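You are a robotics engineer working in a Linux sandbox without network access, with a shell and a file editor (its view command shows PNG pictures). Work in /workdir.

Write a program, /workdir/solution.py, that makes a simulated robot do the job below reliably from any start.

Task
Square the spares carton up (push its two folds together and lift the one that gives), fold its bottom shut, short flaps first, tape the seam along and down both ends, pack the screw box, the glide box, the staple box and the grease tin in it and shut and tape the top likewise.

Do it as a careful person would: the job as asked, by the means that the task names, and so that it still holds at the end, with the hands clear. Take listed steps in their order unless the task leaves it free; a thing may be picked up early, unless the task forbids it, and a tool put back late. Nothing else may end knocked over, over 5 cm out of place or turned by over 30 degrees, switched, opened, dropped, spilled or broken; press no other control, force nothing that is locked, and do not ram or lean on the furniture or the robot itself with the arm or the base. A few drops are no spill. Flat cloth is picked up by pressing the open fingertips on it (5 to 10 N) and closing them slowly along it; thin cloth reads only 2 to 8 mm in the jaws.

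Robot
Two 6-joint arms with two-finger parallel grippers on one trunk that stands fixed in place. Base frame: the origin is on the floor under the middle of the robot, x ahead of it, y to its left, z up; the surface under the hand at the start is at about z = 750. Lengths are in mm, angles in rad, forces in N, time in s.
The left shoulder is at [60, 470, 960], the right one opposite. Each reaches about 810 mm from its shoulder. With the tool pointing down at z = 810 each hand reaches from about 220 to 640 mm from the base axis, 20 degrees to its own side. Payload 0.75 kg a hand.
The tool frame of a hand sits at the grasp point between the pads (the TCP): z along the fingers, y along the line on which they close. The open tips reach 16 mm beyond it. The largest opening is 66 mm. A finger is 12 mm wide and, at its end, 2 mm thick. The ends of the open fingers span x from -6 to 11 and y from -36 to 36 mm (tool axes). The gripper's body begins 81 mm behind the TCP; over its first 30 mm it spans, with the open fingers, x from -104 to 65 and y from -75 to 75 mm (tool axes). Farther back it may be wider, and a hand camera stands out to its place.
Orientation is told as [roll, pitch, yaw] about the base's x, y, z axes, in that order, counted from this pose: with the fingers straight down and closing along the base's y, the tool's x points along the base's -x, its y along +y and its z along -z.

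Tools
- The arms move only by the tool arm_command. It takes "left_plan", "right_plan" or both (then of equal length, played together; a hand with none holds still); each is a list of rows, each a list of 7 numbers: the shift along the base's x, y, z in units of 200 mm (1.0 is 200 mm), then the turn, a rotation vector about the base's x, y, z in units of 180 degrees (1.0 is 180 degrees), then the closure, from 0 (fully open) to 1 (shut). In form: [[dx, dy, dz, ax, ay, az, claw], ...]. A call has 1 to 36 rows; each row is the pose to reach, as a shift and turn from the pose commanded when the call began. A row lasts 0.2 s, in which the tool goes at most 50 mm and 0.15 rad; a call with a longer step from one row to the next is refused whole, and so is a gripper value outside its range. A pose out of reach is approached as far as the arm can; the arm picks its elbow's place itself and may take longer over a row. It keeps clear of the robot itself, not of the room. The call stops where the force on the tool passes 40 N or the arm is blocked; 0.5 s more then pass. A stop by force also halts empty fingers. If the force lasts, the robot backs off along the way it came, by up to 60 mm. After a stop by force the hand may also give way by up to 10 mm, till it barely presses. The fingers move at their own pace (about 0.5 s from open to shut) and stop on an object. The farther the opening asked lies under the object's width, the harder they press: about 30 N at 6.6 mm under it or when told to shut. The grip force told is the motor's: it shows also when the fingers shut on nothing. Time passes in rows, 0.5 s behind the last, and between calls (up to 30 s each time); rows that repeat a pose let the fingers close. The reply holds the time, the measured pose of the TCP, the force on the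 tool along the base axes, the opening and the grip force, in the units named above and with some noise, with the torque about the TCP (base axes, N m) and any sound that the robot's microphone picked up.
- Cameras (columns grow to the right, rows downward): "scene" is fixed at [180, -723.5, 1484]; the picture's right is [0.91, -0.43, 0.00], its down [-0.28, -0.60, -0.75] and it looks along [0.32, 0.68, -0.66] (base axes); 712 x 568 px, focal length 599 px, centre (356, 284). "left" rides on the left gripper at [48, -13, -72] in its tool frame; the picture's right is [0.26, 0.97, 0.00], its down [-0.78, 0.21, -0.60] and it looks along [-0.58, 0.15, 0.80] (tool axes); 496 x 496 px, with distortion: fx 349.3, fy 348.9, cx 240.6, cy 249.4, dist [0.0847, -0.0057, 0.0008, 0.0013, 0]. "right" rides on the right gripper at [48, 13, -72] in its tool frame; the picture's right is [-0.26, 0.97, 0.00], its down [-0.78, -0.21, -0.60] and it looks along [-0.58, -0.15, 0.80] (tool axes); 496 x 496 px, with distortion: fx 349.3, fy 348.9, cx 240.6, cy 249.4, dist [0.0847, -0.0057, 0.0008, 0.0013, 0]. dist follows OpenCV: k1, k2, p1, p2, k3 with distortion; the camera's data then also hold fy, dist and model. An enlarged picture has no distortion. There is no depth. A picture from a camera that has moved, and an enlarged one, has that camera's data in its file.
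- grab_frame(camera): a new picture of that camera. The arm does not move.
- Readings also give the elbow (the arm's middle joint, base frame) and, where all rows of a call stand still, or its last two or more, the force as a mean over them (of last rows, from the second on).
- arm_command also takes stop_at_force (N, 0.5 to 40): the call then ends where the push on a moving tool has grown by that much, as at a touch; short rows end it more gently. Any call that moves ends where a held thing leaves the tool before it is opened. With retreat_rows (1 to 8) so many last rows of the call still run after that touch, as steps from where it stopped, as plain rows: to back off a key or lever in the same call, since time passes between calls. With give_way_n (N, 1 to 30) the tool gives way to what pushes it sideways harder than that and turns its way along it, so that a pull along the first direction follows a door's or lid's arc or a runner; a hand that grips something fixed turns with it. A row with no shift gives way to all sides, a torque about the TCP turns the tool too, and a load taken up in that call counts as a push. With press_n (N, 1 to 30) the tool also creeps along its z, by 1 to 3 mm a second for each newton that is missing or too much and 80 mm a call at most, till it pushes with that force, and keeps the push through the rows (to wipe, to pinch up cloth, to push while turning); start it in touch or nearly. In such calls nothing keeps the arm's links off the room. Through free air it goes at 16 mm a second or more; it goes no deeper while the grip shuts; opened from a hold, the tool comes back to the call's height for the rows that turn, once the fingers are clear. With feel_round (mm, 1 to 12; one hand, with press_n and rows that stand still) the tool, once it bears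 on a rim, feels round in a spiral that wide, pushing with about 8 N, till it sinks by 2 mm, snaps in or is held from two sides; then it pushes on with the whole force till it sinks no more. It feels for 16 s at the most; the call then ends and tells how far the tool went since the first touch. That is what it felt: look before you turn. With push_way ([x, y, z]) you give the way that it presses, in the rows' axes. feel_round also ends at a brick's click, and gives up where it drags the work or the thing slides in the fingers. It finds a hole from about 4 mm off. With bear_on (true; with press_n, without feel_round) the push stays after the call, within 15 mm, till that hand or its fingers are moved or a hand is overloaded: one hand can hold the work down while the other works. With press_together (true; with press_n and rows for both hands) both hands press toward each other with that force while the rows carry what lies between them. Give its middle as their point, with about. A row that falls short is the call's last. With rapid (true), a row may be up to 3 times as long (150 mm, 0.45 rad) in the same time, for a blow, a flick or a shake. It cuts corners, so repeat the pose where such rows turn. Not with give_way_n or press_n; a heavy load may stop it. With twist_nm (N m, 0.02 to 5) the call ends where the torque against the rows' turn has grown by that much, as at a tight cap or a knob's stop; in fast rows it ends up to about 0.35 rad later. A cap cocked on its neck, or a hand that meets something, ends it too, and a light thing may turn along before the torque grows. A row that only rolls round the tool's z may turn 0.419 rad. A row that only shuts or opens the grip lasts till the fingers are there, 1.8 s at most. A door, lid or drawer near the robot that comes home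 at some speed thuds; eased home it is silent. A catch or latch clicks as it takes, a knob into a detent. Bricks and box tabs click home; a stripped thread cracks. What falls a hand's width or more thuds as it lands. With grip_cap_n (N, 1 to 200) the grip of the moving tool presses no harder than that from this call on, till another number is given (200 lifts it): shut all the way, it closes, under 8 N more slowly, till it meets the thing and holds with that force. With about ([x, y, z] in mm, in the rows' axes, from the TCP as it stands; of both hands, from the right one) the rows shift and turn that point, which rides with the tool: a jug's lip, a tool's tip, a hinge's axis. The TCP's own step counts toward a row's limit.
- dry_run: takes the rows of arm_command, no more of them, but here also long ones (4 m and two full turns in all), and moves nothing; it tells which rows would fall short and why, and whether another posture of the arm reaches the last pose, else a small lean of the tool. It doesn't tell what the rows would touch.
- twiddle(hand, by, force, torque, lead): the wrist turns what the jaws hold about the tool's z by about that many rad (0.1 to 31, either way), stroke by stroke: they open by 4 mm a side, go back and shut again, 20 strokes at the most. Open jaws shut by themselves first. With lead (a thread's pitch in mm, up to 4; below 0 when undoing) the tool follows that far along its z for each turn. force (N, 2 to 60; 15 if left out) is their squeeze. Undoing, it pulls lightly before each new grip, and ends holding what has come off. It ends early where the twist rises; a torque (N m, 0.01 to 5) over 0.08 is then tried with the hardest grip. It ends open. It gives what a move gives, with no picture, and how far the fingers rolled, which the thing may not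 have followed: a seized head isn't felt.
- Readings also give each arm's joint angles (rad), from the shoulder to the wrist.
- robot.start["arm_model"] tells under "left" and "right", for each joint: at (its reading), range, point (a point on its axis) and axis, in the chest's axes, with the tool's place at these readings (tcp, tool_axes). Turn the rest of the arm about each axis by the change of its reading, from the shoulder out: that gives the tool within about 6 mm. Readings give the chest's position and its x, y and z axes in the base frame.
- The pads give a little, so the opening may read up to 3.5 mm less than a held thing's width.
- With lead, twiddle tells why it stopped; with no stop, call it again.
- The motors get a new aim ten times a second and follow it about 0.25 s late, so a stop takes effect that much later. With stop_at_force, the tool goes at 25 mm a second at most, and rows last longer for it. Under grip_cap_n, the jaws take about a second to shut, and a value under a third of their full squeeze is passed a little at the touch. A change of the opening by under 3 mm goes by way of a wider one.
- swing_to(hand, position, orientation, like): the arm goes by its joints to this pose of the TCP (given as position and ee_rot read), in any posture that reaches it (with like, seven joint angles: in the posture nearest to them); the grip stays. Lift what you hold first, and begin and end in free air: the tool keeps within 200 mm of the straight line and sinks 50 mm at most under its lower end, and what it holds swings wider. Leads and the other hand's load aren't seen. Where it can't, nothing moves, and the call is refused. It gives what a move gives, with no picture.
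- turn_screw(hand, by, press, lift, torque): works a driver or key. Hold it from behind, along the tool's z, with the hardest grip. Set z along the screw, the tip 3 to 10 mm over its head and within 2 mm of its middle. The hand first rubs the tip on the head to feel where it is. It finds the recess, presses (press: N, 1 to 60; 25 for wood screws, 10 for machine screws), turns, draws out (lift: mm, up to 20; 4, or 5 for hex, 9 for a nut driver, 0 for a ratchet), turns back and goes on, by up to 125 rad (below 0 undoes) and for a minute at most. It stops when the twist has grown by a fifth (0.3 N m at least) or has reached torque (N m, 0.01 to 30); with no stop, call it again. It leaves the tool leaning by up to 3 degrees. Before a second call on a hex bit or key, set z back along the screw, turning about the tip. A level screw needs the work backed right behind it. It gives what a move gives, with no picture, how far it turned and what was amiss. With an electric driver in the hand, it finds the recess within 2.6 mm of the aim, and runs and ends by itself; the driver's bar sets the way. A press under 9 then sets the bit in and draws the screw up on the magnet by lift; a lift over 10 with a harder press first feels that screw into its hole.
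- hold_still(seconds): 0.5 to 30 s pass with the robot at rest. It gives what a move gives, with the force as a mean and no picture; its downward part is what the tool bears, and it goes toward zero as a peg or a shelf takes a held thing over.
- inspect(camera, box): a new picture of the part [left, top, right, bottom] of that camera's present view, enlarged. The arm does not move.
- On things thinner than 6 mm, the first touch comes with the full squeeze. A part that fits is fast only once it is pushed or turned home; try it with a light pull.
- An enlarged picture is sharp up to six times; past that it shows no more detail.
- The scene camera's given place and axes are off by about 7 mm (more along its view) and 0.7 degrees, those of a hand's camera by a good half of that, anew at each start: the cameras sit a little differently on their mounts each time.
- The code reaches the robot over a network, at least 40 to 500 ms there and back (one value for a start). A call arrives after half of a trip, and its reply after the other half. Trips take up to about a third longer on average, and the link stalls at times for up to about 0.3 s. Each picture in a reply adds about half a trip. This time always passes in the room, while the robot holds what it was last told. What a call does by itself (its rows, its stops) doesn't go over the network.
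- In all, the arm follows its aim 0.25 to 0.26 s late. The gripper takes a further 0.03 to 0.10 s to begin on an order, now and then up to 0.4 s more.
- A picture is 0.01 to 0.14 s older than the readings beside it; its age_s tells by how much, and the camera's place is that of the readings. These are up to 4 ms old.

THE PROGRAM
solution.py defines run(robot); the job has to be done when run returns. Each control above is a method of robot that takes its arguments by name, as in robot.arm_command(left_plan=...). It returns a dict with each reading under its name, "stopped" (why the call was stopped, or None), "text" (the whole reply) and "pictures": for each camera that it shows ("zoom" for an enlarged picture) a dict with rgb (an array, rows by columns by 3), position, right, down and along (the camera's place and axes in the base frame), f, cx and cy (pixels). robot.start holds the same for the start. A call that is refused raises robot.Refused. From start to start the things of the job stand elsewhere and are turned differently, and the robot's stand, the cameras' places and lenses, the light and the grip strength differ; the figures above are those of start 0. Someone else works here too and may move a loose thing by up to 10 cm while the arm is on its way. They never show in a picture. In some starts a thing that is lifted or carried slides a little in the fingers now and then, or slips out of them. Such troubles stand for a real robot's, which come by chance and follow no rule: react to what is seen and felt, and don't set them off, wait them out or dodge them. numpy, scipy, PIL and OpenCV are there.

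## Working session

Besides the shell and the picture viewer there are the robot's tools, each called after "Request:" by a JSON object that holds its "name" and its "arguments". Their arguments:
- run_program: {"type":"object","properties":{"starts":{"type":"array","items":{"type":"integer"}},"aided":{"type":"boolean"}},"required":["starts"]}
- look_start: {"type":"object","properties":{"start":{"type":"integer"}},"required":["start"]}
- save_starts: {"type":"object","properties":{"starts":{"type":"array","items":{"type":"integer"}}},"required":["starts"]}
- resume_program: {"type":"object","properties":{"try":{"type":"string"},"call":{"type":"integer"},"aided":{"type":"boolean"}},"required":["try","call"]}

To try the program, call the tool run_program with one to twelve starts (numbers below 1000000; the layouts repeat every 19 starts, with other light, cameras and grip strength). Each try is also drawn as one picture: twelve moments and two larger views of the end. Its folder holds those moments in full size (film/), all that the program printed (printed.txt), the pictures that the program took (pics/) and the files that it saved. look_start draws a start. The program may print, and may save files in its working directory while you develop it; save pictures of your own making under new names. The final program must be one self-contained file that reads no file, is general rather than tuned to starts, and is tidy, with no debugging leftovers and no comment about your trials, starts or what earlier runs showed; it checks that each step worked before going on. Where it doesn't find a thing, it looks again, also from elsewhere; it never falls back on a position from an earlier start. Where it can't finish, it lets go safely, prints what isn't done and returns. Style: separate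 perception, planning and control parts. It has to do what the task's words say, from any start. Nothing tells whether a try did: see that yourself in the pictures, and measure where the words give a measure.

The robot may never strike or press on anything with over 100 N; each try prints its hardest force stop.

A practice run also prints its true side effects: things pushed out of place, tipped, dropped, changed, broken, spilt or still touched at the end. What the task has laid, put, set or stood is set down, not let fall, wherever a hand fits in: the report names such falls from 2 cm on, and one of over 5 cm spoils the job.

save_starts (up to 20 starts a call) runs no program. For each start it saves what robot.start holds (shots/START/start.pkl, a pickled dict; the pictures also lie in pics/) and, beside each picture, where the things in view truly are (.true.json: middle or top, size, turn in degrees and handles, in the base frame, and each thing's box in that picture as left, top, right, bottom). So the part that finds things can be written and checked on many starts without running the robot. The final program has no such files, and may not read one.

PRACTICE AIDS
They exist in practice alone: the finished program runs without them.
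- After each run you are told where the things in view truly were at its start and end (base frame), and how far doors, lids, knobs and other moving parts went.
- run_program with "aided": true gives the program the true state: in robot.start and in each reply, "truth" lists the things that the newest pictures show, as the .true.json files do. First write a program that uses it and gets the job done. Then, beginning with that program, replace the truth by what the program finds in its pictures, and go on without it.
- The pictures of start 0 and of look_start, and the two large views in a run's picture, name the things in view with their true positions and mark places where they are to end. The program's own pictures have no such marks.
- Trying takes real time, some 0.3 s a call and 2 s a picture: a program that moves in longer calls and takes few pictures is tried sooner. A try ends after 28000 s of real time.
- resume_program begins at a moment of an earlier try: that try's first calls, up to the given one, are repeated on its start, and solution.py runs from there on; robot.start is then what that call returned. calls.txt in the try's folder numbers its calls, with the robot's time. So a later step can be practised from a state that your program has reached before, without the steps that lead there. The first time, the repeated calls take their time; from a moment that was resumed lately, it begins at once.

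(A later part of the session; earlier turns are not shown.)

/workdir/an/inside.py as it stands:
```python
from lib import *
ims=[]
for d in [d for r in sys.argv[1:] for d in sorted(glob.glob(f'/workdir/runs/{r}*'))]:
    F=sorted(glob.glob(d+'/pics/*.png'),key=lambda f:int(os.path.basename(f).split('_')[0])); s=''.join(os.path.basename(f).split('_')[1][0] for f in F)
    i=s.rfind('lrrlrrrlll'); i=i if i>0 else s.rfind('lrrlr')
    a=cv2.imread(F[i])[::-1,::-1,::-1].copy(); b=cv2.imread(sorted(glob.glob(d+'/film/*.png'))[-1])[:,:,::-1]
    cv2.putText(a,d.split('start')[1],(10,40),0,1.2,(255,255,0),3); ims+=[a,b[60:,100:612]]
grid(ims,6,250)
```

Request:
{"name": "run_program", "arguments": {"starts": [207,208,209,210,211,212,213,214,215,216,217,218]}}

```text
start 207: the program ran to its end; ended at 1142 s after 597 calls; force stops 0; side effects: none; picture: runs/127_start207/film.png
truly, at the start (base frame, mm): spares carton middle [379.0, -100.0, 752.0], turned -90.0 degrees; screw box middle [328.0, 226.0, 771.0], turned -90.0 degrees; spares carton inside top [337.0, -100.0, 828.0], turned -90.0 degrees; glide box middle [432.0, 134.0, 781.0], turned -90.0 degrees; staple box middle [330.0, 134.0, 768.0], turned -90.0 degrees; grease tin middle [432.0, 226.0, 774.0], turned -90.0 degrees; spares carton front bottom flap middle [293.0, -100.0, 752.0], turned to 0.0 degrees (shut 90.0, open 0.0); spares carton left bottom flap middle [297.0, -65.0, 758.0], turned to 0.0 degrees (shut 90.0, open 0.0); spares carton left wall middle [379.0, -65.0, 758.0], turned to 2.0 degrees (shut 90.0, open 0.0); spares carton back bottom flap middle [293.0, -250.0, 761.0], turned to 0.0 degrees (shut 90.0, open 0.0); spares carton back wall middle [380.0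, -250.0, 761.0], turned to 178.0 degrees (shut 90.0, open 0.0); spares carton left top flap middle [462.0, -65.0, 758.0], turned to 0.0 degrees (shut 90.0, open 0.0); spares carton front top flap middle [466.0, -100.0, 752.0], turned to 0.0 degrees (shut 90.0, open 0.0); spares carton right bottom flap middle [297.0, -285.0, 754.0], turned to -0.0 degrees (shut 90.0, open 0.0); spares carton right wall middle [380.0, -285.0, 754.0], turned to 2.0 degrees (shut 90.0, open 0.0); spares carton back top flap middle [466.0, -250.0, 761.0], turned to 0.0 degrees (shut 90.0, open 0.0)
truly, at the end (base frame, mm): spares carton middle [397.0, -104.0, 800.0], turned -54.0 degrees; spares carton right top flap middle [378.0, -212.0, 844.0], turned to 90.7 degrees (shut 90.0, open 0.0); spares carton front top flap middle [365.0, -127.0, 848.0], turned to 90.3 degrees (shut 90.0, open 0.0); spares carton back top flap middle [306.0, -177.0, 848.0], turned to 90.1 degrees (shut 90.0, open 0.0)
truly, parts that move: spares carton front bottom flap turns from 90 (shut) to 0 (open) degrees: 0 at the start, 0 to 90.3 on the way, 90 at the end; spares carton left bottom flap turns from 90 (shut) to 0 (open) degrees: 0 at the start, 0 to 158.7 on the way, 89.7 at the end; spares carton left wall turns from 90 (shut) to 0 (open) degrees: 2 at the start, 2 to 135 on the way, 87.5 at the end; spares carton back bottom flap turns from 90 (shut) to 0 (open) degrees: 0 at the start, 0 to 90.3 on the way, 90 at the end; spares carton back wall turns from 90 (shut) to 0 (open) degrees: 178 at the start, 45 to 178 on the way, 92.5 at the end; spares carton left top flap turns from 90 (shut) to 0 (open) degrees: 0 at the start, 0 to 92.1 on the way, 90 at the end; spares carton front top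 flap turns from 90 (shut) to 0 (open) degrees: 0 at the start, -41.3 to 90.3 on the way, 90.3 at the end; spares carton right bottom flap turns from 90 (shut) to 0 (open) degrees: -0 at the start, -0 to 161.8 on the way, 89.7 at the end
Trouble on try 1 to pack the glide box: stopped in row 4 (left hand): the held thing left the tool; the commanded pose is now the measured one
The carton is packed, shut and taped.

start 208: the program ran to its end; ended at 1109 s after 581 calls; force stops 0; side effects: none; picture: runs/127_start208/film.png
truly, at the start (base frame, mm): spares carton middle [404.0, -136.0, 752.0], turned -107.0 degrees; screw box middle [449.0, 282.0, 771.0], turned 109.0 degrees; spares carton inside top [363.0, -124.0, 828.0], turned -107.0 degrees; glide box middle [321.0, 334.0, 781.0], turned 109.0 degrees; staple box middle [417.0, 368.0, 768.0], turned 109.0 degrees; grease tin middle [351.0, 247.0, 774.0], turned 109.0 degrees; spares carton left bottom flap middle [336.0, -78.0, 758.0], turned to 0.0 degrees (shut 90.0, open 0.0); spares carton front bottom flap middle [321.0, -110.0, 752.0], turned to 0.0 degrees (shut 90.0, open 0.0); spares carton left wall middle [414.0, -103.0, 758.0], turned to 2.0 degrees (shut 90.0, open 0.0); spares carton back bottom flap middle [276.0, -253.0, 761.0], turned to 0.0 degrees (shut 90.0, open 0.0); picking tray middle [385.0, 308.0, 757.0], turned 109.0 degrees; spares carton left top flap middle [493.0, -128.0, 758.0], turned to 0.0 degrees (shut 90.0, open 0.0); spares carton back wall middle [359.0, -279.0, 761.0], turned to 178.0 degrees (shut 90.0, open 0.0); spares carton right bottom flap middle [269.0, -288.0, 754.0], turned to -0.0 degrees (shut 90.0, open 0.0); spares carton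 front top flap middle [486.0, -162.0, 752.0], turned to 0.0 degrees (shut 90.0, open 0.0); spares carton right wall middle [348.0, -313.0, 754.0], turned to 2.0 degrees (shut 90.0, open 0.0)
truly, at the end (base frame, mm): spares carton middle [421.0, -103.0, 800.0], turned -54.0 degrees; spares carton right top flap middle [402.0, -211.0, 843.0], turned to 91.4 degrees (shut 90.0, open 0.0); spares carton back top flap middle [331.0, -175.0, 848.0], turned to 90.1 degrees (shut 90.0, open 0.0); spares carton front top flap middle [390.0, -125.0, 848.0], turned to 90.3 degrees (shut 90.0, open 0.0)
truly, parts that move: spares carton left bottom flap turns from 90 (shut) to 0 (open) degrees: 0 at the start, 0 to 156.9 on the way, 89.7 at the end; spares carton front bottom flap turns from 90 (shut) to 0 (open) degrees: 0 at the start, 0 to 90.3 on the way, 90 at the end; spares carton left wall turns from 90 (shut) to 0 (open) degrees: 2 at the start, 2 to 135 on the way, 87.5 at the end; spares carton back bottom flap turns from 90 (shut) to 0 (open) degrees: 0 at the start, 0 to 90.3 on the way, 90 at the end; spares carton left top flap turns from 90 (shut) to 0 (open) degrees: 0 at the start, 0 to 92.1 on the way, 90 at the end; spares carton back wall turns from 90 (shut) to 0 (open) degrees: 178 at the start, 45 to 178 on the way, 92.5 at the end; spares carton right bottom flap turns from 90 (shut) to 0 (open) degrees: -0 at the start, -0 to 160.9 on the way, 89.7 at the end; spares carton front top flap turns from 90 (shut) to 0 (open) degrees: 0 at the start, -45.7 to 90.4 on the way, 90.3 at the end
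The carton is packed, shut and taped.

start 209: the program ran to its end; ended at 1082 s after 573 calls; force stops 0; side effects: none; picture: runs/127_start209/film.png
truly, at the start (base frame, mm): spares carton middle [442.0, -150.0, 752.0], turned -101.0 degrees; screw box middle [449.0, 157.0, 771.0], turned 64.0 degrees; spares carton inside top [401.0, -142.0, 828.0], turned -101.0 degrees; glide box middle [397.0, 285.0, 781.0], turned 64.0 degrees; staple box middle [488.0, 240.0, 768.0], turned 64.0 degrees; grease tin middle [356.0, 202.0, 774.0], turned 64.0 degrees; spares carton left bottom flap middle [368.0, -100.0, 758.0], turned to 0.0 degrees (shut 90.0, open 0.0); spares carton front bottom flap middle [357.0, -133.0, 752.0], turned to 0.0 degrees (shut 90.0, open 0.0); picking tray middle [423.0, 221.0, 757.0], turned 64.0 degrees; spares carton left wall middle [449.0, -115.0, 758.0], turned to 2.0 degrees (shut 90.0, open 0.0); spares carton back bottom flap middle [328.0, -281.0, 761.0], turned to 0.0 degrees (shut 90.0, open 0.0); spares carton back wall middle [413.0, -297.0, 761.0], turned to 178.0 degrees (shut 90.0, open 0.0); spares carton left top flap middle [530.0, -131.0, 758.0], turned to 0.0 degrees (shut 90.0, open 0.0); spares carton right bottom flap middle [326.0, -316.0, 754.0], turned to -0.0 degrees (shut 90.0, open 0.0); spares carton front top flap middle [527.0, -166.0, 752.0], turned to 0.0 degrees (shut 90.0, open 0.0); spares carton right wall middle [406.0, -332.0, 754.0], turned to 2.0 degrees (shut 90.0, open 0.0)
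truly, at the end (base frame, mm): spares carton middle [443.0, -108.0, 800.0], turned -55.0 degrees; spares carton right top flap middle [422.0, -216.0, 844.0], turned to 90.0 degrees (shut 90.0, open 0.0); spares carton back top flap middle [351.0, -179.0, 848.0], turned to 90.1 degrees (shut 90.0, open 0.0); spares carton front top flap middle [411.0, -130.0, 848.0], turned to 90.3 degrees (shut 90.0, open 0.0)
truly, parts that move: spares carton left bottom flap turns from 90 (shut) to 0 (open) degrees: 0 at the start, 0 to 157 on the way, 89.7 at the end; spares carton front bottom flap turns from 90 (shut) to 0 (open) degrees: 0 at the start, -0.1 to 90.3 on the way, 90 at the end; spares carton left wall turns from 90 (shut) to 0 (open) degrees: 2 at the start, 2 to 135 on the way, 87.5 at the end; spares carton back bottom flap turns from 90 (shut) to 0 (open) degrees: 0 at the start, 0 to 90.3 on the way, 90 at the end; spares carton back wall turns from 90 (shut) to 0 (open) degrees: 178 at the start, 45 to 178 on the way, 92.5 at the end; spares carton left top flap turns from 90 (shut) to 0 (open) degrees: 0 at the start, 0 to 92.1 on the way, 90 at the end; spares carton right bottom flap turns from 90 (shut) to 0 (open) degrees: -0 at the start, -0 to 159 on the way, 89.7 at the end; spares carton front top flap turns from 90 (shut) to 0 (open) degrees: 0 at the start, -44.2 to 90.3 on the way, 90.3 at the end
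The carton is packed, shut and taped.

start 210: the program ran to its end; ended at 1126 s after 596 calls; force stops 0; side effects: none; picture: runs/127_start210/film.png
truly, at the start (base frame, mm): spares carton middle [429.0, -150.0, 752.0], turned -90.0 degrees; screw box middle [361.0, 214.0, 771.0], turned -26.0 degrees; spares carton inside top [387.0, -150.0, 828.0], turned -90.0 degrees; glide box middle [489.0, 268.0, 781.0], turned -26.0 degrees; staple box middle [445.0, 176.0, 768.0], turned -26.0 degrees; grease tin middle [406.0, 308.0, 774.0], turned -26.0 degrees; spares carton left bottom flap middle [347.0, -115.0, 758.0], turned to 0.0 degrees (shut 90.0, open 0.0); spares carton front bottom flap middle [343.0, -150.0, 752.0], turned to 0.0 degrees (shut 90.0, open 0.0); spares carton left wall middle [429.0, -115.0, 758.0], turned to 2.0 degrees (shut 90.0, open 0.0); picking tray middle [425.0, 241.0, 757.0], turned -26.0 degrees; spares carton left top flap middle [512.0, -115.0, 758.0], turned to 0.0 degrees (shut 90.0, open 0.0); spares carton back bottom flap middle [343.0, -300.0, 761.0], turned to 0.0 degrees (shut 90.0, open 0.0); spares carton front top flap middle [516.0, -150.0, 752.0], turned to 0.0 degrees (shut 90.0, open 0.0); spares carton back wall middle [429.0, -300.0, 761.0], turned to 178.0 degrees (shut 90.0, open 0.0); spares carton right bottom flap middle [347.0, -335.0, 754.0], turned to -0.0 degrees (shut 90.0, open 0.0); spares carton right wall middle [429.0, -335.0, 754.0], turned to 2.0 degrees (shut 90.0, open 0.0)
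truly, at the end (base frame, mm): spares carton middle [445.0, -103.0, 800.0], turned -55.0 degrees; spares carton right top flap middle [425.0, -211.0, 844.0], turned to 90.2 degrees (shut 90.0, open 0.0); spares carton back top flap middle [354.0, -174.0, 848.0], turned to 90.1 degrees (shut 90.0, open 0.0); spares carton front top flap middle [414.0, -125.0, 848.0], turned to 90.3 degrees (shut 90.0, open 0.0)
truly, parts that move: spares carton left bottom flap turns from 90 (shut) to 0 (open) degrees: 0 at the start, 0 to 157.2 on the way, 89.7 at the end; spares carton front bottom flap turns from 90 (shut) to 0 (open) degrees: 0 at the start, 0 to 90.3 on the way, 90 at the end; spares carton left wall turns from 90 (shut) to 0 (open) degrees: 2 at the start, 2 to 135 on the way, 87.5 at the end; spares carton left top flap turns from 90 (shut) to 0 (open) degrees: 0 at the start, 0 to 92.1 on the way, 90 at the end; spares carton back bottom flap turns from 90 (shut) to 0 (open) degrees: 0 at the start, 0 to 90.3 on the way, 90 at the end; spares carton front top flap turns from 90 (shut) to 0 (open) degrees: 0 at the start, -45.5 to 90.3 on the way, 90.3 at the end; spares carton back wall turns from 90 (shut) to 0 (open) degrees: 178 at the start, 45 to 178 on the way, 92.5 at the end; spares carton right bottom flap turns from 90 (shut) to 0 (open) degrees: -0 at the start, -0 to 157.5 on the way, 89.7 at the end
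Trouble on try 1 to pack the glide box: stopped in row 4 (left hand): the held thing left the tool; the commanded pose is now the measured one
The carton is packed, shut and taped.

start 211: the program ran to its end; ended at 1203 s after 630 calls; force stops 0; side effects: none; picture: runs/127_start211/film.png
truly, at the start (base frame, mm): spares carton middle [341.0, 27.0, 752.0], turned -91.0 degrees; screw box middle [327.0, 243.0, 771.0], turned -12.0 degrees; spares carton inside top [298.0, 28.0, 828.0], turned -91.0 degrees; glide box middle [438.0, 325.0, 781.0], turned -12.0 degrees; staple box middle [417.0, 226.0, 768.0], turned -12.0 degrees; grease tin middle [348.0, 344.0, 774.0], turned -12.0 degrees; spares carton left wall middle [341.0, 62.0, 758.0], turned to 2.0 degrees (shut 90.0, open 0.0); spares carton left top flap middle [424.0, 60.0, 758.0], turned to 0.0 degrees (shut 90.0, open 0.0); spares carton front top flap middle [427.0, 25.0, 752.0], turned to 0.0 degrees (shut 90.0, open 0.0); spares carton left bottom flap middle [259.0, 64.0, 758.0], turned to 0.0 degrees (shut 90.0, open 0.0); spares carton front bottom flap middle [254.0, 29.0, 752.0], turned to 0.0 degrees (shut 90.0, open 0.0); spares carton back wall middle [337.0, -123.0, 761.0], turned to 178.0 degrees (shut 90.0, open 0.0); spares carton back top flap middle [424.0, -125.0, 761.0], turned to 0.0 degrees (shut 90.0, open 0.0); spares carton back bottom flap middle [251.0, -121.0, 761.0], turned to 0.0 degrees (shut 90.0, open 0.0); picking tray middle [382.0, 284.0, 757.0], turned -12.0 degrees; carton leaflet middle [720.0, -110.0, 963.0], turned -90.0 degrees
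truly, at the end (base frame, mm): spares carton middle [387.0, -106.0, 800.0], turned -56.0 degrees; spares carton right top flap middle [366.0, -213.0, 844.0], turned to 90.1 degrees (shut 90.0, open 0.0)
truly, parts that move: spares carton left wall turns from 90 (shut) to 0 (open) degrees: 2 at the start, 2 to 135 on the way, 87.4 at the end; spares carton left top flap turns from 90 (shut) to 0 (open) degrees: 0 at the start, 0 to 92.1 on the way, 90 at the end; spares carton front top flap turns from 90 (shut) to 0 (open) degrees: 0 at the start, -36.6 to 90.3 on the way, 90.3 at the end; spares carton left bottom flap turns from 90 (shut) to 0 (open) degrees: 0 at the start, 0 to 159.4 on the way, 89.7 at the end; spares carton front bottom flap turns from 90 (shut) to 0 (open) degrees: 0 at the start, 0 to 90.3 on the way, 90 at the end; spares carton back wall turns from 90 (shut) to 0 (open) degrees: 178 at the start, 45 to 178 on the way, 92.6 at the end; spares carton back top flap turns from 90 (shut) to 0 (open) degrees: 0 at the start, -40.7 to 90.3 on the way, 90.1 at the end; spares carton back bottom flap turns from 90 (shut) to 0 (open) degrees: 0 at the start, 0 to 90.3 on the way, 90 at the end
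The carton is packed, shut and taped.

start 212: the program ran to its end; ended at 1136 s after 578 calls; force stops 0; side effects: none; picture: runs/127_start212/film.png
truly, at the start (base frame, mm): spares carton middle [350.0, -94.0, 752.0], turned -89.0 degrees; screw box middle [411.0, 369.0, 771.0], turned -161.0 degrees; spares carton inside top [308.0, -95.0, 828.0], turned -89.0 degrees; glide box middle [358.0, 240.0, 781.0], turned -161.0 degrees; staple box middle [324.0, 336.0, 768.0], turned -161.0 degrees; grease tin middle [445.0, 270.0, 774.0], turned -161.0 degrees; spares carton left wall middle [349.0, -59.0, 758.0], turned to 2.0 degrees (shut 90.0, open 0.0); spares carton left bottom flap middle [267.0, -61.0, 758.0], turned to 0.0 degrees (shut 90.0, open 0.0); spares carton front bottom flap middle [264.0, -96.0, 752.0], turned to 0.0 degrees (shut 90.0, open 0.0); spares carton left top flap middle [431.0, -57.0, 758.0], turned to 0.0 degrees (shut 90.0, open 0.0); spares carton front top flap middle [436.0, -92.0, 752.0], turned to 0.0 degrees (shut 90.0, open 0.0); spares carton back wall middle [354.0, -244.0, 761.0], turned to 178.0 degrees (shut 90.0, open 0.0); picking tray middle [384.0, 304.0, 757.0], turned -161.0 degrees; spares carton back bottom flap middle [268.0, -246.0, 761.0], turned to 0.0 degrees (shut 90.0, open 0.0); spares carton back top flap middle [440.0, -242.0, 761.0], turned to 0.0 degrees (shut 90.0, open 0.0); cross-head screwdriver middle [616.0, 200.0, 764.0], turned -95.0 degrees
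truly, at the end (base frame, mm): spares carton middle [387.0, -102.0, 800.0], turned -55.0 degrees; spares carton right top flap middle [367.0, -210.0, 844.0], turned to 90.1 degrees (shut 90.0, open 0.0); spares carton front top flap middle [356.0, -124.0, 848.0], turned to 90.3 degrees (shut 90.0, open 0.0)
truly, parts that move: spares carton left wall turns from 90 (shut) to 0 (open) degrees: 2 at the start, 2 to 135 on the way, 87.5 at the end; spares carton left bottom flap turns from 90 (shut) to 0 (open) degrees: 0 at the start, 0 to 159.4 on the way, 89.7 at the end; spares carton front bottom flap turns from 90 (shut) to 0 (open) degrees: 0 at the start, 0 to 90.3 on the way, 90 at the end; spares carton left top flap turns from 90 (shut) to 0 (open) degrees: 0 at the start, 0 to 92.1 on the way, 90 at the end; spares carton front top flap turns from 90 (shut) to 0 (open) degrees: 0 at the start, -39.8 to 90.3 on the way, 90.3 at the end; spares carton back wall turns from 90 (shut) to 0 (open) degrees: 178 at the start, 45 to 178 on the way, 92.5 at the end; spares carton back bottom flap turns from 90 (shut) to 0 (open) degrees: 0 at the start, 0 to 90.3 on the way, 90 at the end; spares carton back top flap turns from 90 (shut) to 0 (open) degrees: 0 at the start, -40.7 to 90.3 on the way, 90.1 at the end
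The carton is packed, shut and taped.

start 213: the program ran to its end; ended at 1168 s after 580 calls; force stops 0; side effects: none; picture: runs/127_start213/film.png
truly, at the start (base frame, mm): spares carton middle [407.0, -150.0, 752.0], turned -100.0 degrees; screw box middle [355.0, 194.0, 771.0], turned -11.0 degrees; spares carton inside top [365.0, -143.0, 828.0], turned -100.0 degrees; glide box middle [465.0, 278.0, 781.0], turned -11.0 degrees; staple box middle [446.0, 178.0, 768.0], turned -11.0 degrees; grease tin middle [375.0, 296.0, 774.0], turned -11.0 degrees; picking tray middle [410.0, 236.0, 757.0], turned -11.0 degrees; spares carton left bottom flap middle [332.0, -101.0, 758.0], turned to 0.0 degrees (shut 90.0, open 0.0); spares carton front bottom flap middle [322.0, -135.0, 752.0], turned to 0.0 degrees (shut 90.0, open 0.0); spares carton left wall middle [413.0, -116.0, 758.0], turned to 2.0 degrees (shut 90.0, open 0.0); spares carton back bottom flap middle [295.0, -282.0, 761.0], turned to 0.0 degrees (shut 90.0, open 0.0); spares carton back wall middle [380.0, -298.0, 761.0], turned to 178.0 degrees (shut 90.0, open 0.0); spares carton left top flap middle [494.0, -131.0, 758.0], turned to 0.0 degrees (shut 90.0, open 0.0); spares carton front top flap middle [492.0, -166.0, 752.0], turned to 0.0 degrees (shut 90.0, open 0.0); spares carton back top flap middle [464.0, -313.0, 761.0], turned to 0.0 degrees (shut 90.0, open 0.0); cross-head screwdriver middle [666.0, 150.0, 764.0], turned -95.0 degrees
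truly, at the end (base frame, mm): spares carton middle [424.0, -99.0, 800.0], turned -54.0 degrees; spares carton right top flap middle [406.0, -207.0, 843.0], turned to 91.4 degrees (shut 90.0, open 0.0); spares carton back top flap middle [334.0, -172.0, 848.0], turned to 90.1 degrees (shut 90.0, open 0.0); spares carton front top flap middle [393.0, -121.0, 848.0], turned to 90.3 degrees (shut 90.0, open 0.0)
truly, parts that move: spares carton left bottom flap turns from 90 (shut) to 0 (open) degrees: 0 at the start, 0 to 159.9 on the way, 89.7 at the end; spares carton front bottom flap turns from 90 (shut) to 0 (open) degrees: 0 at the start, 0 to 90.3 on the way, 90 at the end; spares carton left wall turns from 90 (shut) to 0 (open) degrees: 2 at the start, 2 to 135 on the way, 87.4 at the end; spares carton back bottom flap turns from 90 (shut) to 0 (open) degrees: 0 at the start, -0.1 to 90.3 on the way, 90 at the end; spares carton back wall turns from 90 (shut) to 0 (open) degrees: 178 at the start, 45 to 178 on the way, 92.6 at the end; spares carton left top flap turns from 90 (shut) to 0 (open) degrees: 0 at the start, 0 to 92.1 on the way, 90 at the end; spares carton front top flap turns from 90 (shut) to 0 (open) degrees: 0 at the start, -39.1 to 90.3 on the way, 90.3 at the end; spares carton back top flap turns from 90 (shut) to 0 (open) degrees: 0 at the start, -42.3 to 90.3 on the way, 90.1 at the end
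The carton is packed, shut and taped.

start 214: the program ran to its end; ended at 1081 s after 569 calls; force stops 0; side effects: none; picture: runs/127_start214/film.png
truly, at the start (base frame, mm): spares carton middle [445.0, -66.0, 752.0], turned -93.0 degrees; screw box middle [484.0, 350.0, 771.0], turned -180.0 degrees; spares carton inside top [403.0, -64.0, 828.0], turned -93.0 degrees; glide box middle [393.0, 246.0, 781.0], turned -180.0 degrees; staple box middle [392.0, 348.0, 768.0], turned -180.0 degrees; grease tin middle [485.0, 246.0, 774.0], turned -180.0 degrees; picking tray middle [439.0, 298.0, 757.0], turned -180.0 degrees; spares carton left bottom flap middle [364.0, -26.0, 758.0], turned to 0.0 degrees (shut 90.0, open 0.0); spares carton front bottom flap middle [359.0, -61.0, 752.0], turned to 0.0 degrees (shut 90.0, open 0.0); spares carton back bottom flap middle [351.0, -211.0, 761.0], turned to 0.0 degrees (shut 90.0, open 0.0); spares carton left wall middle [447.0, -31.0, 758.0], turned to 2.0 degrees (shut 90.0, open 0.0); spares carton right bottom flap middle [353.0, -246.0, 754.0], turned to -0.0 degrees (shut 90.0, open 0.0); screw middle [636.0, 74.0, 821.0], turned -90.0 degrees; spares carton back wall middle [437.0, -215.0, 761.0], turned to 178.0 degrees (shut 90.0, open 0.0); spares carton left top flap middle [529.0, -35.0, 758.0], turned to 0.0 degrees (shut 90.0, open 0.0); spares carton right wall middle [435.0, -251.0, 754.0], turned to 2.0 degrees (shut 90.0, open 0.0)
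truly, at the end (base frame, mm): spares carton middle [447.0, -104.0, 800.0], turned -55.0 degrees; spares carton right top flap middle [427.0, -212.0, 844.0], turned to 90.1 degrees (shut 90.0, open 0.0); spares carton back top flap middle [357.0, -175.0, 848.0], turned to 90.1 degrees (shut 90.0, open 0.0); spares carton front top flap middle [416.0, -126.0, 848.0], turned to 90.3 degrees (shut 90.0, open 0.0)
truly, parts that move: spares carton left bottom flap turns from 90 (shut) to 0 (open) degrees: 0 at the start, 0 to 159.5 on the way, 89.7 at the end; spares carton front bottom flap turns from 90 (shut) to 0 (open) degrees: 0 at the start, 0 to 90.3 on the way, 90 at the end; spares carton back bottom flap turns from 90 (shut) to 0 (open) degrees: 0 at the start, 0 to 90.3 on the way, 90 at the end; spares carton left wall turns from 90 (shut) to 0 (open) degrees: 2 at the start, 2 to 135 on the way, 87.5 at the end; spares carton right bottom flap turns from 90 (shut) to 0 (open) degrees: -0 at the start, -0 to 159.9 on the way, 89.7 at the end; spares carton back wall turns from 90 (shut) to 0 (open) degrees: 178 at the start, 45 to 178 on the way, 92.5 at the end; spares carton left top flap turns from 90 (shut) to 0 (open) degrees: 0 at the start, 0 to 92.1 on the way, 90 at the end; spares carton right wall turns from 90 (shut) to 0 (open) degrees: 2 at the start, 2 to 135 on the way, 87.5 at the end
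The carton is packed, shut and taped.

start 215: the program ran to its end; ended at 1088 s after 568 calls; force stops 0; side effects: none; picture: runs/127_start215/film.png
truly, at the start (base frame, mm): spares carton middle [429.0, -200.0, 752.0], turned -90.0 degrees; screw box middle [475.0, 156.0, 771.0], turned 166.0 degrees; spares carton inside top [387.0, -200.0, 828.0], turned -90.0 degrees; glide box middle [361.0, 78.0, 781.0], turned 166.0 degrees; staple box middle [386.0, 177.0, 768.0], turned 166.0 degrees; grease tin middle [450.0, 55.0, 774.0], turned 166.0 degrees; spares carton front bottom flap middle [343.0, -200.0, 752.0], turned to 0.0 degrees (shut 90.0, open 0.0); spares carton left bottom flap middle [347.0, -165.0, 758.0], turned to 0.0 degrees (shut 90.0, open 0.0); spares carton back bottom flap middle [343.0, -350.0, 761.0], turned to 0.0 degrees (shut 90.0, open 0.0); spares carton left wall middle [429.0, -165.0, 758.0], turned to 2.0 degrees (shut 90.0, open 0.0); spares carton back wall middle [429.0, -350.0, 761.0], turned to 178.0 degrees (shut 90.0, open 0.0); spares carton right bottom flap middle [347.0, -385.0, 754.0], turned to -0.0 degrees (shut 90.0, open 0.0); picking tray middle [418.0, 117.0, 757.0], turned 166.0 degrees; spares carton right wall middle [429.0, -385.0, 754.0], turned to 2.0 degrees (shut 90.0, open 0.0); spares carton left top flap middle [512.0, -165.0, 758.0], turned to 0.0 degrees (shut 90.0, open 0.0); spares carton front top flap middle [516.0, -200.0, 752.0], turned to 0.0 degrees (shut 90.0, open 0.0)
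truly, at the end (base frame, mm): spares carton middle [443.0, -102.0, 800.0], turned -55.0 degrees; spares carton right top flap middle [424.0, -210.0, 844.0], turned to 90.1 degrees (shut 90.0, open 0.0); spares carton back top flap middle [353.0, -174.0, 848.0], turned to 90.1 degrees (shut 90.0, open 0.0); spares carton front top flap middle [412.0, -124.0, 848.0], turned to 90.3 degrees (shut 90.0, open 0.0)
truly, parts that move: spares carton front bottom flap turns from 90 (shut) to 0 (open) degrees: 0 at the start, 0 to 90.3 on the way, 90 at the end; spares carton left bottom flap turns from 90 (shut) to 0 (open) degrees: 0 at the start, 0 to 160.8 on the way, 89.7 at the end; spares carton back bottom flap turns from 90 (shut) to 0 (open) degrees: 0 at the start, 0 to 90.3 on the way, 90 at the end; spares carton left wall turns from 90 (shut) to 0 (open) degrees: 2 at the start, 2 to 135 on the way, 87.6 at the end; spares carton back wall turns from 90 (shut) to 0 (open) degrees: 178 at the start, 45 to 178 on the way, 92.4 at the end; spares carton right bottom flap turns from 90 (shut) to 0 (open) degrees: -0 at the start, -0 to 161.2 on the way, 89.7 at the end; spares carton right wall turns from 90 (shut) to 0 (open) degrees: 2 at the start, 2 to 135 on the way, 87.6 at the end; spares carton left top flap turns from 90 (shut) to 0 (open) degrees: 0 at the start, 0 to 92.1 on the way, 90 at the end
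The carton is packed, shut and taped.

start 216: the program ran to its end; ended at 1092 s after 576 calls; force stops 0; side effects: none; picture: runs/127_start216/film.png
truly, at the start (base frame, mm): spares carton middle [389.0, -217.0, 752.0], turned -97.0 degrees; screw box middle [350.0, 132.0, 771.0], turned 9.0 degrees; spares carton inside top [348.0, -211.0, 828.0], turned -97.0 degrees; glide box middle [426.0, 248.0, 781.0], turned 9.0 degrees; staple box middle [441.0, 147.0, 768.0], turned 9.0 degrees; grease tin middle [335.0, 234.0, 774.0], turned 9.0 degrees; picking tray middle [388.0, 190.0, 757.0], turned 9.0 degrees; spares carton left bottom flap middle [312.0, -171.0, 758.0], turned to 0.0 degrees (shut 90.0, open 0.0); spares carton front bottom flap middle [304.0, -206.0, 752.0], turned to 0.0 degrees (shut 90.0, open 0.0); spares carton left wall middle [394.0, -182.0, 758.0], turned to 2.0 degrees (shut 90.0, open 0.0); screw middle [586.0, -76.0, 821.0], turned -90.0 degrees; cross-head screwdriver middle [616.0, 100.0, 764.0], turned -95.0 degrees; spares carton left top flap middle [476.0, -193.0, 758.0], turned to 0.0 degrees (shut 90.0, open 0.0); spares carton back bottom flap middle [284.0, -354.0, 761.0], turned to 0.0 degrees (shut 90.0, open 0.0); spares carton front top flap middle [475.0, -228.0, 752.0], turned to 0.0 degrees (shut 90.0, open 0.0); spares carton back wall middle [370.0, -366.0, 761.0], turned to 178.0 degrees (shut 90.0, open 0.0)
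truly, at the end (base frame, mm): spares carton middle [404.0, -101.0, 800.0], turned -54.0 degrees; spares carton right top flap middle [387.0, -210.0, 844.0], turned to 90.0 degrees (shut 90.0, open 0.0); spares carton front top flap middle [374.0, -124.0, 848.0], turned to 90.3 degrees (shut 90.0, open 0.0); spares carton back top flap middle [315.0, -175.0, 848.0], turned to 90.1 degrees (shut 90.0, open 0.0)
truly, parts that move: spares carton left bottom flap turns from 90 (shut) to 0 (open) degrees: 0 at the start, 0 to 159 on the way, 89.7 at the end; spares carton front bottom flap turns from 90 (shut) to 0 (open) degrees: 0 at the start, 0 to 90.3 on the way, 90 at the end; spares carton left wall turns from 90 (shut) to 0 (open) degrees: 2 at the start, 2 to 135 on the way, 87.5 at the end; spares carton left top flap turns from 90 (shut) to 0 (open) degrees: 0 at the start, 0 to 92 on the way, 90 at the end; spares carton back bottom flap turns from 90 (shut) to 0 (open) degrees: 0 at the start, 0 to 90.3 on the way, 90 at the end; spares carton front top flap turns from 90 (shut) to 0 (open) degrees: 0 at the start, -38.4 to 90.3 on the way, 90.3 at the end; spares carton back wall turns from 90 (shut) to 0 (open) degrees: 178 at the start, 45 to 178 on the way, 92.5 at the end; spares carton back top flap turns from 90 (shut) to 0 (open) degrees: 0 at the start, -41.5 to 90.3 on the way, 90.1 at the end
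The carton is packed, shut and taped.

start 217: the program ran to its end; ended at 1114 s after 574 calls; force stops 0; side effects: none; picture: runs/127_start217/film.png
truly, at the start (base frame, mm): spares carton middle [393.0, -140.0, 752.0], turned -91.0 degrees; screw box middle [427.0, 107.0, 771.0], turned 98.0 degrees; spares carton inside top [351.0, -140.0, 828.0], turned -91.0 degrees; glide box middle [311.0, 182.0, 781.0], turned 98.0 degrees; staple box middle [412.0, 197.0, 768.0], turned 98.0 degrees; grease tin middle [325.0, 91.0, 774.0], turned 98.0 degrees; picking tray middle [369.0, 145.0, 757.0], turned 98.0 degrees; spares carton back wall middle [390.0, -290.0, 761.0], turned to 178.0 degrees (shut 90.0, open 0.0); spares carton back bottom flap middle [304.0, -289.0, 761.0], turned to 0.0 degrees (shut 90.0, open 0.0); spares carton front bottom flap middle [306.0, -139.0, 752.0], turned to 0.0 degrees (shut 90.0, open 0.0); spares carton left wall middle [393.0, -105.0, 758.0], turned to 2.0 degrees (shut 90.0, open 0.0); spares carton left bottom flap middle [311.0, -104.0, 758.0], turned to 0.0 degrees (shut 90.0, open 0.0); spares carton back top flap middle [476.0, -292.0, 761.0], turned to 0.0 degrees (shut 90.0, open 0.0); spares carton front top flap middle [479.0, -142.0, 752.0], turned to 0.0 degrees (shut 90.0, open 0.0); spares carton left top flap middle [476.0, -107.0, 758.0], turned to 0.0 degrees (shut 90.0, open 0.0); cross-head screwdriver middle [616.0, 200.0, 764.0], turned -95.0 degrees
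truly, at the end (base frame, mm): spares carton middle [409.0, -97.0, 800.0], turned -53.0 degrees; spares carton back top flap middle [320.0, -171.0, 848.0], turned to 90.1 degrees (shut 90.0, open 0.0); spares carton front top flap middle [378.0, -120.0, 848.0], turned to 90.3 degrees (shut 90.0, open 0.0)
truly, parts that move: spares carton back wall turns from 90 (shut) to 0 (open) degrees: 178 at the start, 45 to 178 on the way, 92.3 at the end; spares carton back bottom flap turns from 90 (shut) to 0 (open) degrees: 0 at the start, 0 to 90.3 on the way, 90 at the end; spares carton front bottom flap turns from 90 (shut) to 0 (open) degrees: 0 at the start, 0 to 90.3 on the way, 90 at the end; spares carton left wall turns from 90 (shut) to 0 (open) degrees: 2 at the start, 2 to 135 on the way, 87.7 at the end; spares carton left bottom flap turns from 90 (shut) to 0 (open) degrees: 0 at the start, 0 to 158.1 on the way, 89.7 at the end; spares carton back top flap turns from 90 (shut) to 0 (open) degrees: 0 at the start, -41.4 to 90.3 on the way, 90.1 at the end; spares carton front top flap turns from 90 (shut) to 0 (open) degrees: 0 at the start, -36.4 to 90.3 on the way, 90.3 at the end; spares carton left top flap turns from 90 (shut) to 0 (open) degrees: 0 at the start, 0 to 92.1 on the way, 90 at the end
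The carton is packed, shut and taped.

start 218: the program ran to its end; ended at 1235 s after 569 calls; force stops 0; side effects: none; picture: runs/127_start218/film.png
truly, at the start (base frame, mm): spares carton middle [329.0, 0.0, 752.0], turned -90.0 degrees; screw box middle [355.0, 338.0, 771.0], turned 88.0 degrees; spares carton inside top [287.0, 0.0, 828.0], turned -90.0 degrees; glide box middle [254.0, 434.0, 781.0], turned 88.0 degrees; staple box middle [356.0, 430.0, 768.0], turned 88.0 degrees; grease tin middle [251.0, 342.0, 774.0], turned 88.0 degrees; spares carton left bottom flap middle [247.0, 35.0, 758.0], turned to 0.0 degrees (shut 90.0, open 0.0); spares carton left wall middle [330.0, 35.0, 758.0], turned to 2.0 degrees (shut 90.0, open 0.0); picking tray middle [304.0, 386.0, 757.0], turned 88.0 degrees; spares carton front bottom flap middle [243.0, 0.0, 752.0], turned to 0.0 degrees (shut 90.0, open 0.0); spares carton left top flap middle [412.0, 35.0, 758.0], turned to 0.0 degrees (shut 90.0, open 0.0); spares carton front top flap middle [416.0, 0.0, 752.0], turned to 0.0 degrees (shut 90.0, open 0.0); spares carton back bottom flap middle [243.0, -150.0, 761.0], turned to 0.0 degrees (shut 90.0, open 0.0); spares carton back wall middle [329.0, -150.0, 761.0], turned to 178.0 degrees (shut 90.0, open 0.0); cross-head screwdriver middle [566.0, 300.0, 764.0], turned -95.0 degrees; spares carton right bottom flap middle [247.0, -185.0, 754.0], turned to -0.0 degrees (shut 90.0, open 0.0)
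truly, at the end (base frame, mm): spares carton middle [380.0, -101.0, 800.0], turned -54.0 degrees; spares carton right top flap middle [362.0, -209.0, 844.0], turned to 90.1 degrees (shut 90.0, open 0.0); spares carton front top flap middle [349.0, -123.0, 848.0], turned to 90.3 degrees (shut 90.0, open 0.0)
truly, parts that move: spares carton left bottom flap turns from 90 (shut) to 0 (open) degrees: 0 at the start, 0 to 157.7 on the way, 89.7 at the end; spares carton left wall turns from 90 (shut) to 0 (open) degrees: 2 at the start, 2 to 135 on the way, 87.4 at the end; spares carton front bottom flap turns from 90 (shut) to 0 (open) degrees: 0 at the start, 0 to 90.3 on the way, 90 at the end; spares carton left top flap turns from 90 (shut) to 0 (open) degrees: 0 at the start, 0 to 92.1 on the way, 90 at the end; spares carton front top flap turns from 90 (shut) to 0 (open) degrees: 0 at the start, -43 to 90.3 on the way, 90.3 at the end; spares carton back bottom flap turns from 90 (shut) to 0 (open) degrees: 0 at the start, 0 to 90.3 on the way, 90 at the end; spares carton back wall turns from 90 (shut) to 0 (open) degrees: 178 at the start, 45 to 178 on the way, 92.6 at the end; spares carton right bottom flap turns from 90 (shut) to 0 (open) degrees: -0 at the start, -0 to 158.4 on the way, 89.7 at the end
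The carton is packed, shut and taped.
```

```bash
cd /workdir; ./py an/final.py 127 && cp view/a.png view/f127.png; ./py an/inside.py 127 && cp view/a.png view/i127.png
```

```text
127_start207 ['[1. 1. 1.]', '[1. 1. 1.]']
127_start208 ['[1. 1. 1.]', '[1. 1. 1.]']
127_start209 ['[1. 1. 1.]', '[1. 1. 1.]']
127_start210 ['[1. 1. 1.]', '[1. 1. 1.]']
127_start211 ['[1.   0.56 0.12]', '[1. 1. 1.]', '[1. 1. 1.]']
127_start212 ['[1. 1. 1.]', '[1. 1. 1.]']
127_start213 ['[1. 1. 1.]', '[1. 1. 1.]']
127_start214 ['[1. 1. 1.]', '[1. 1. 1.]']
127_start215 ['[1. 1. 1.]', '[1. 1. 1.]']
127_start216 ['[1. 1. 1.]', '[1. 1. 1.]']
127_start217 ['[1. 1. 1.]', '[1. 1. 1.]']
127_start218 ['[1. 1. 1.]', '[1. 1. 1.]']
```

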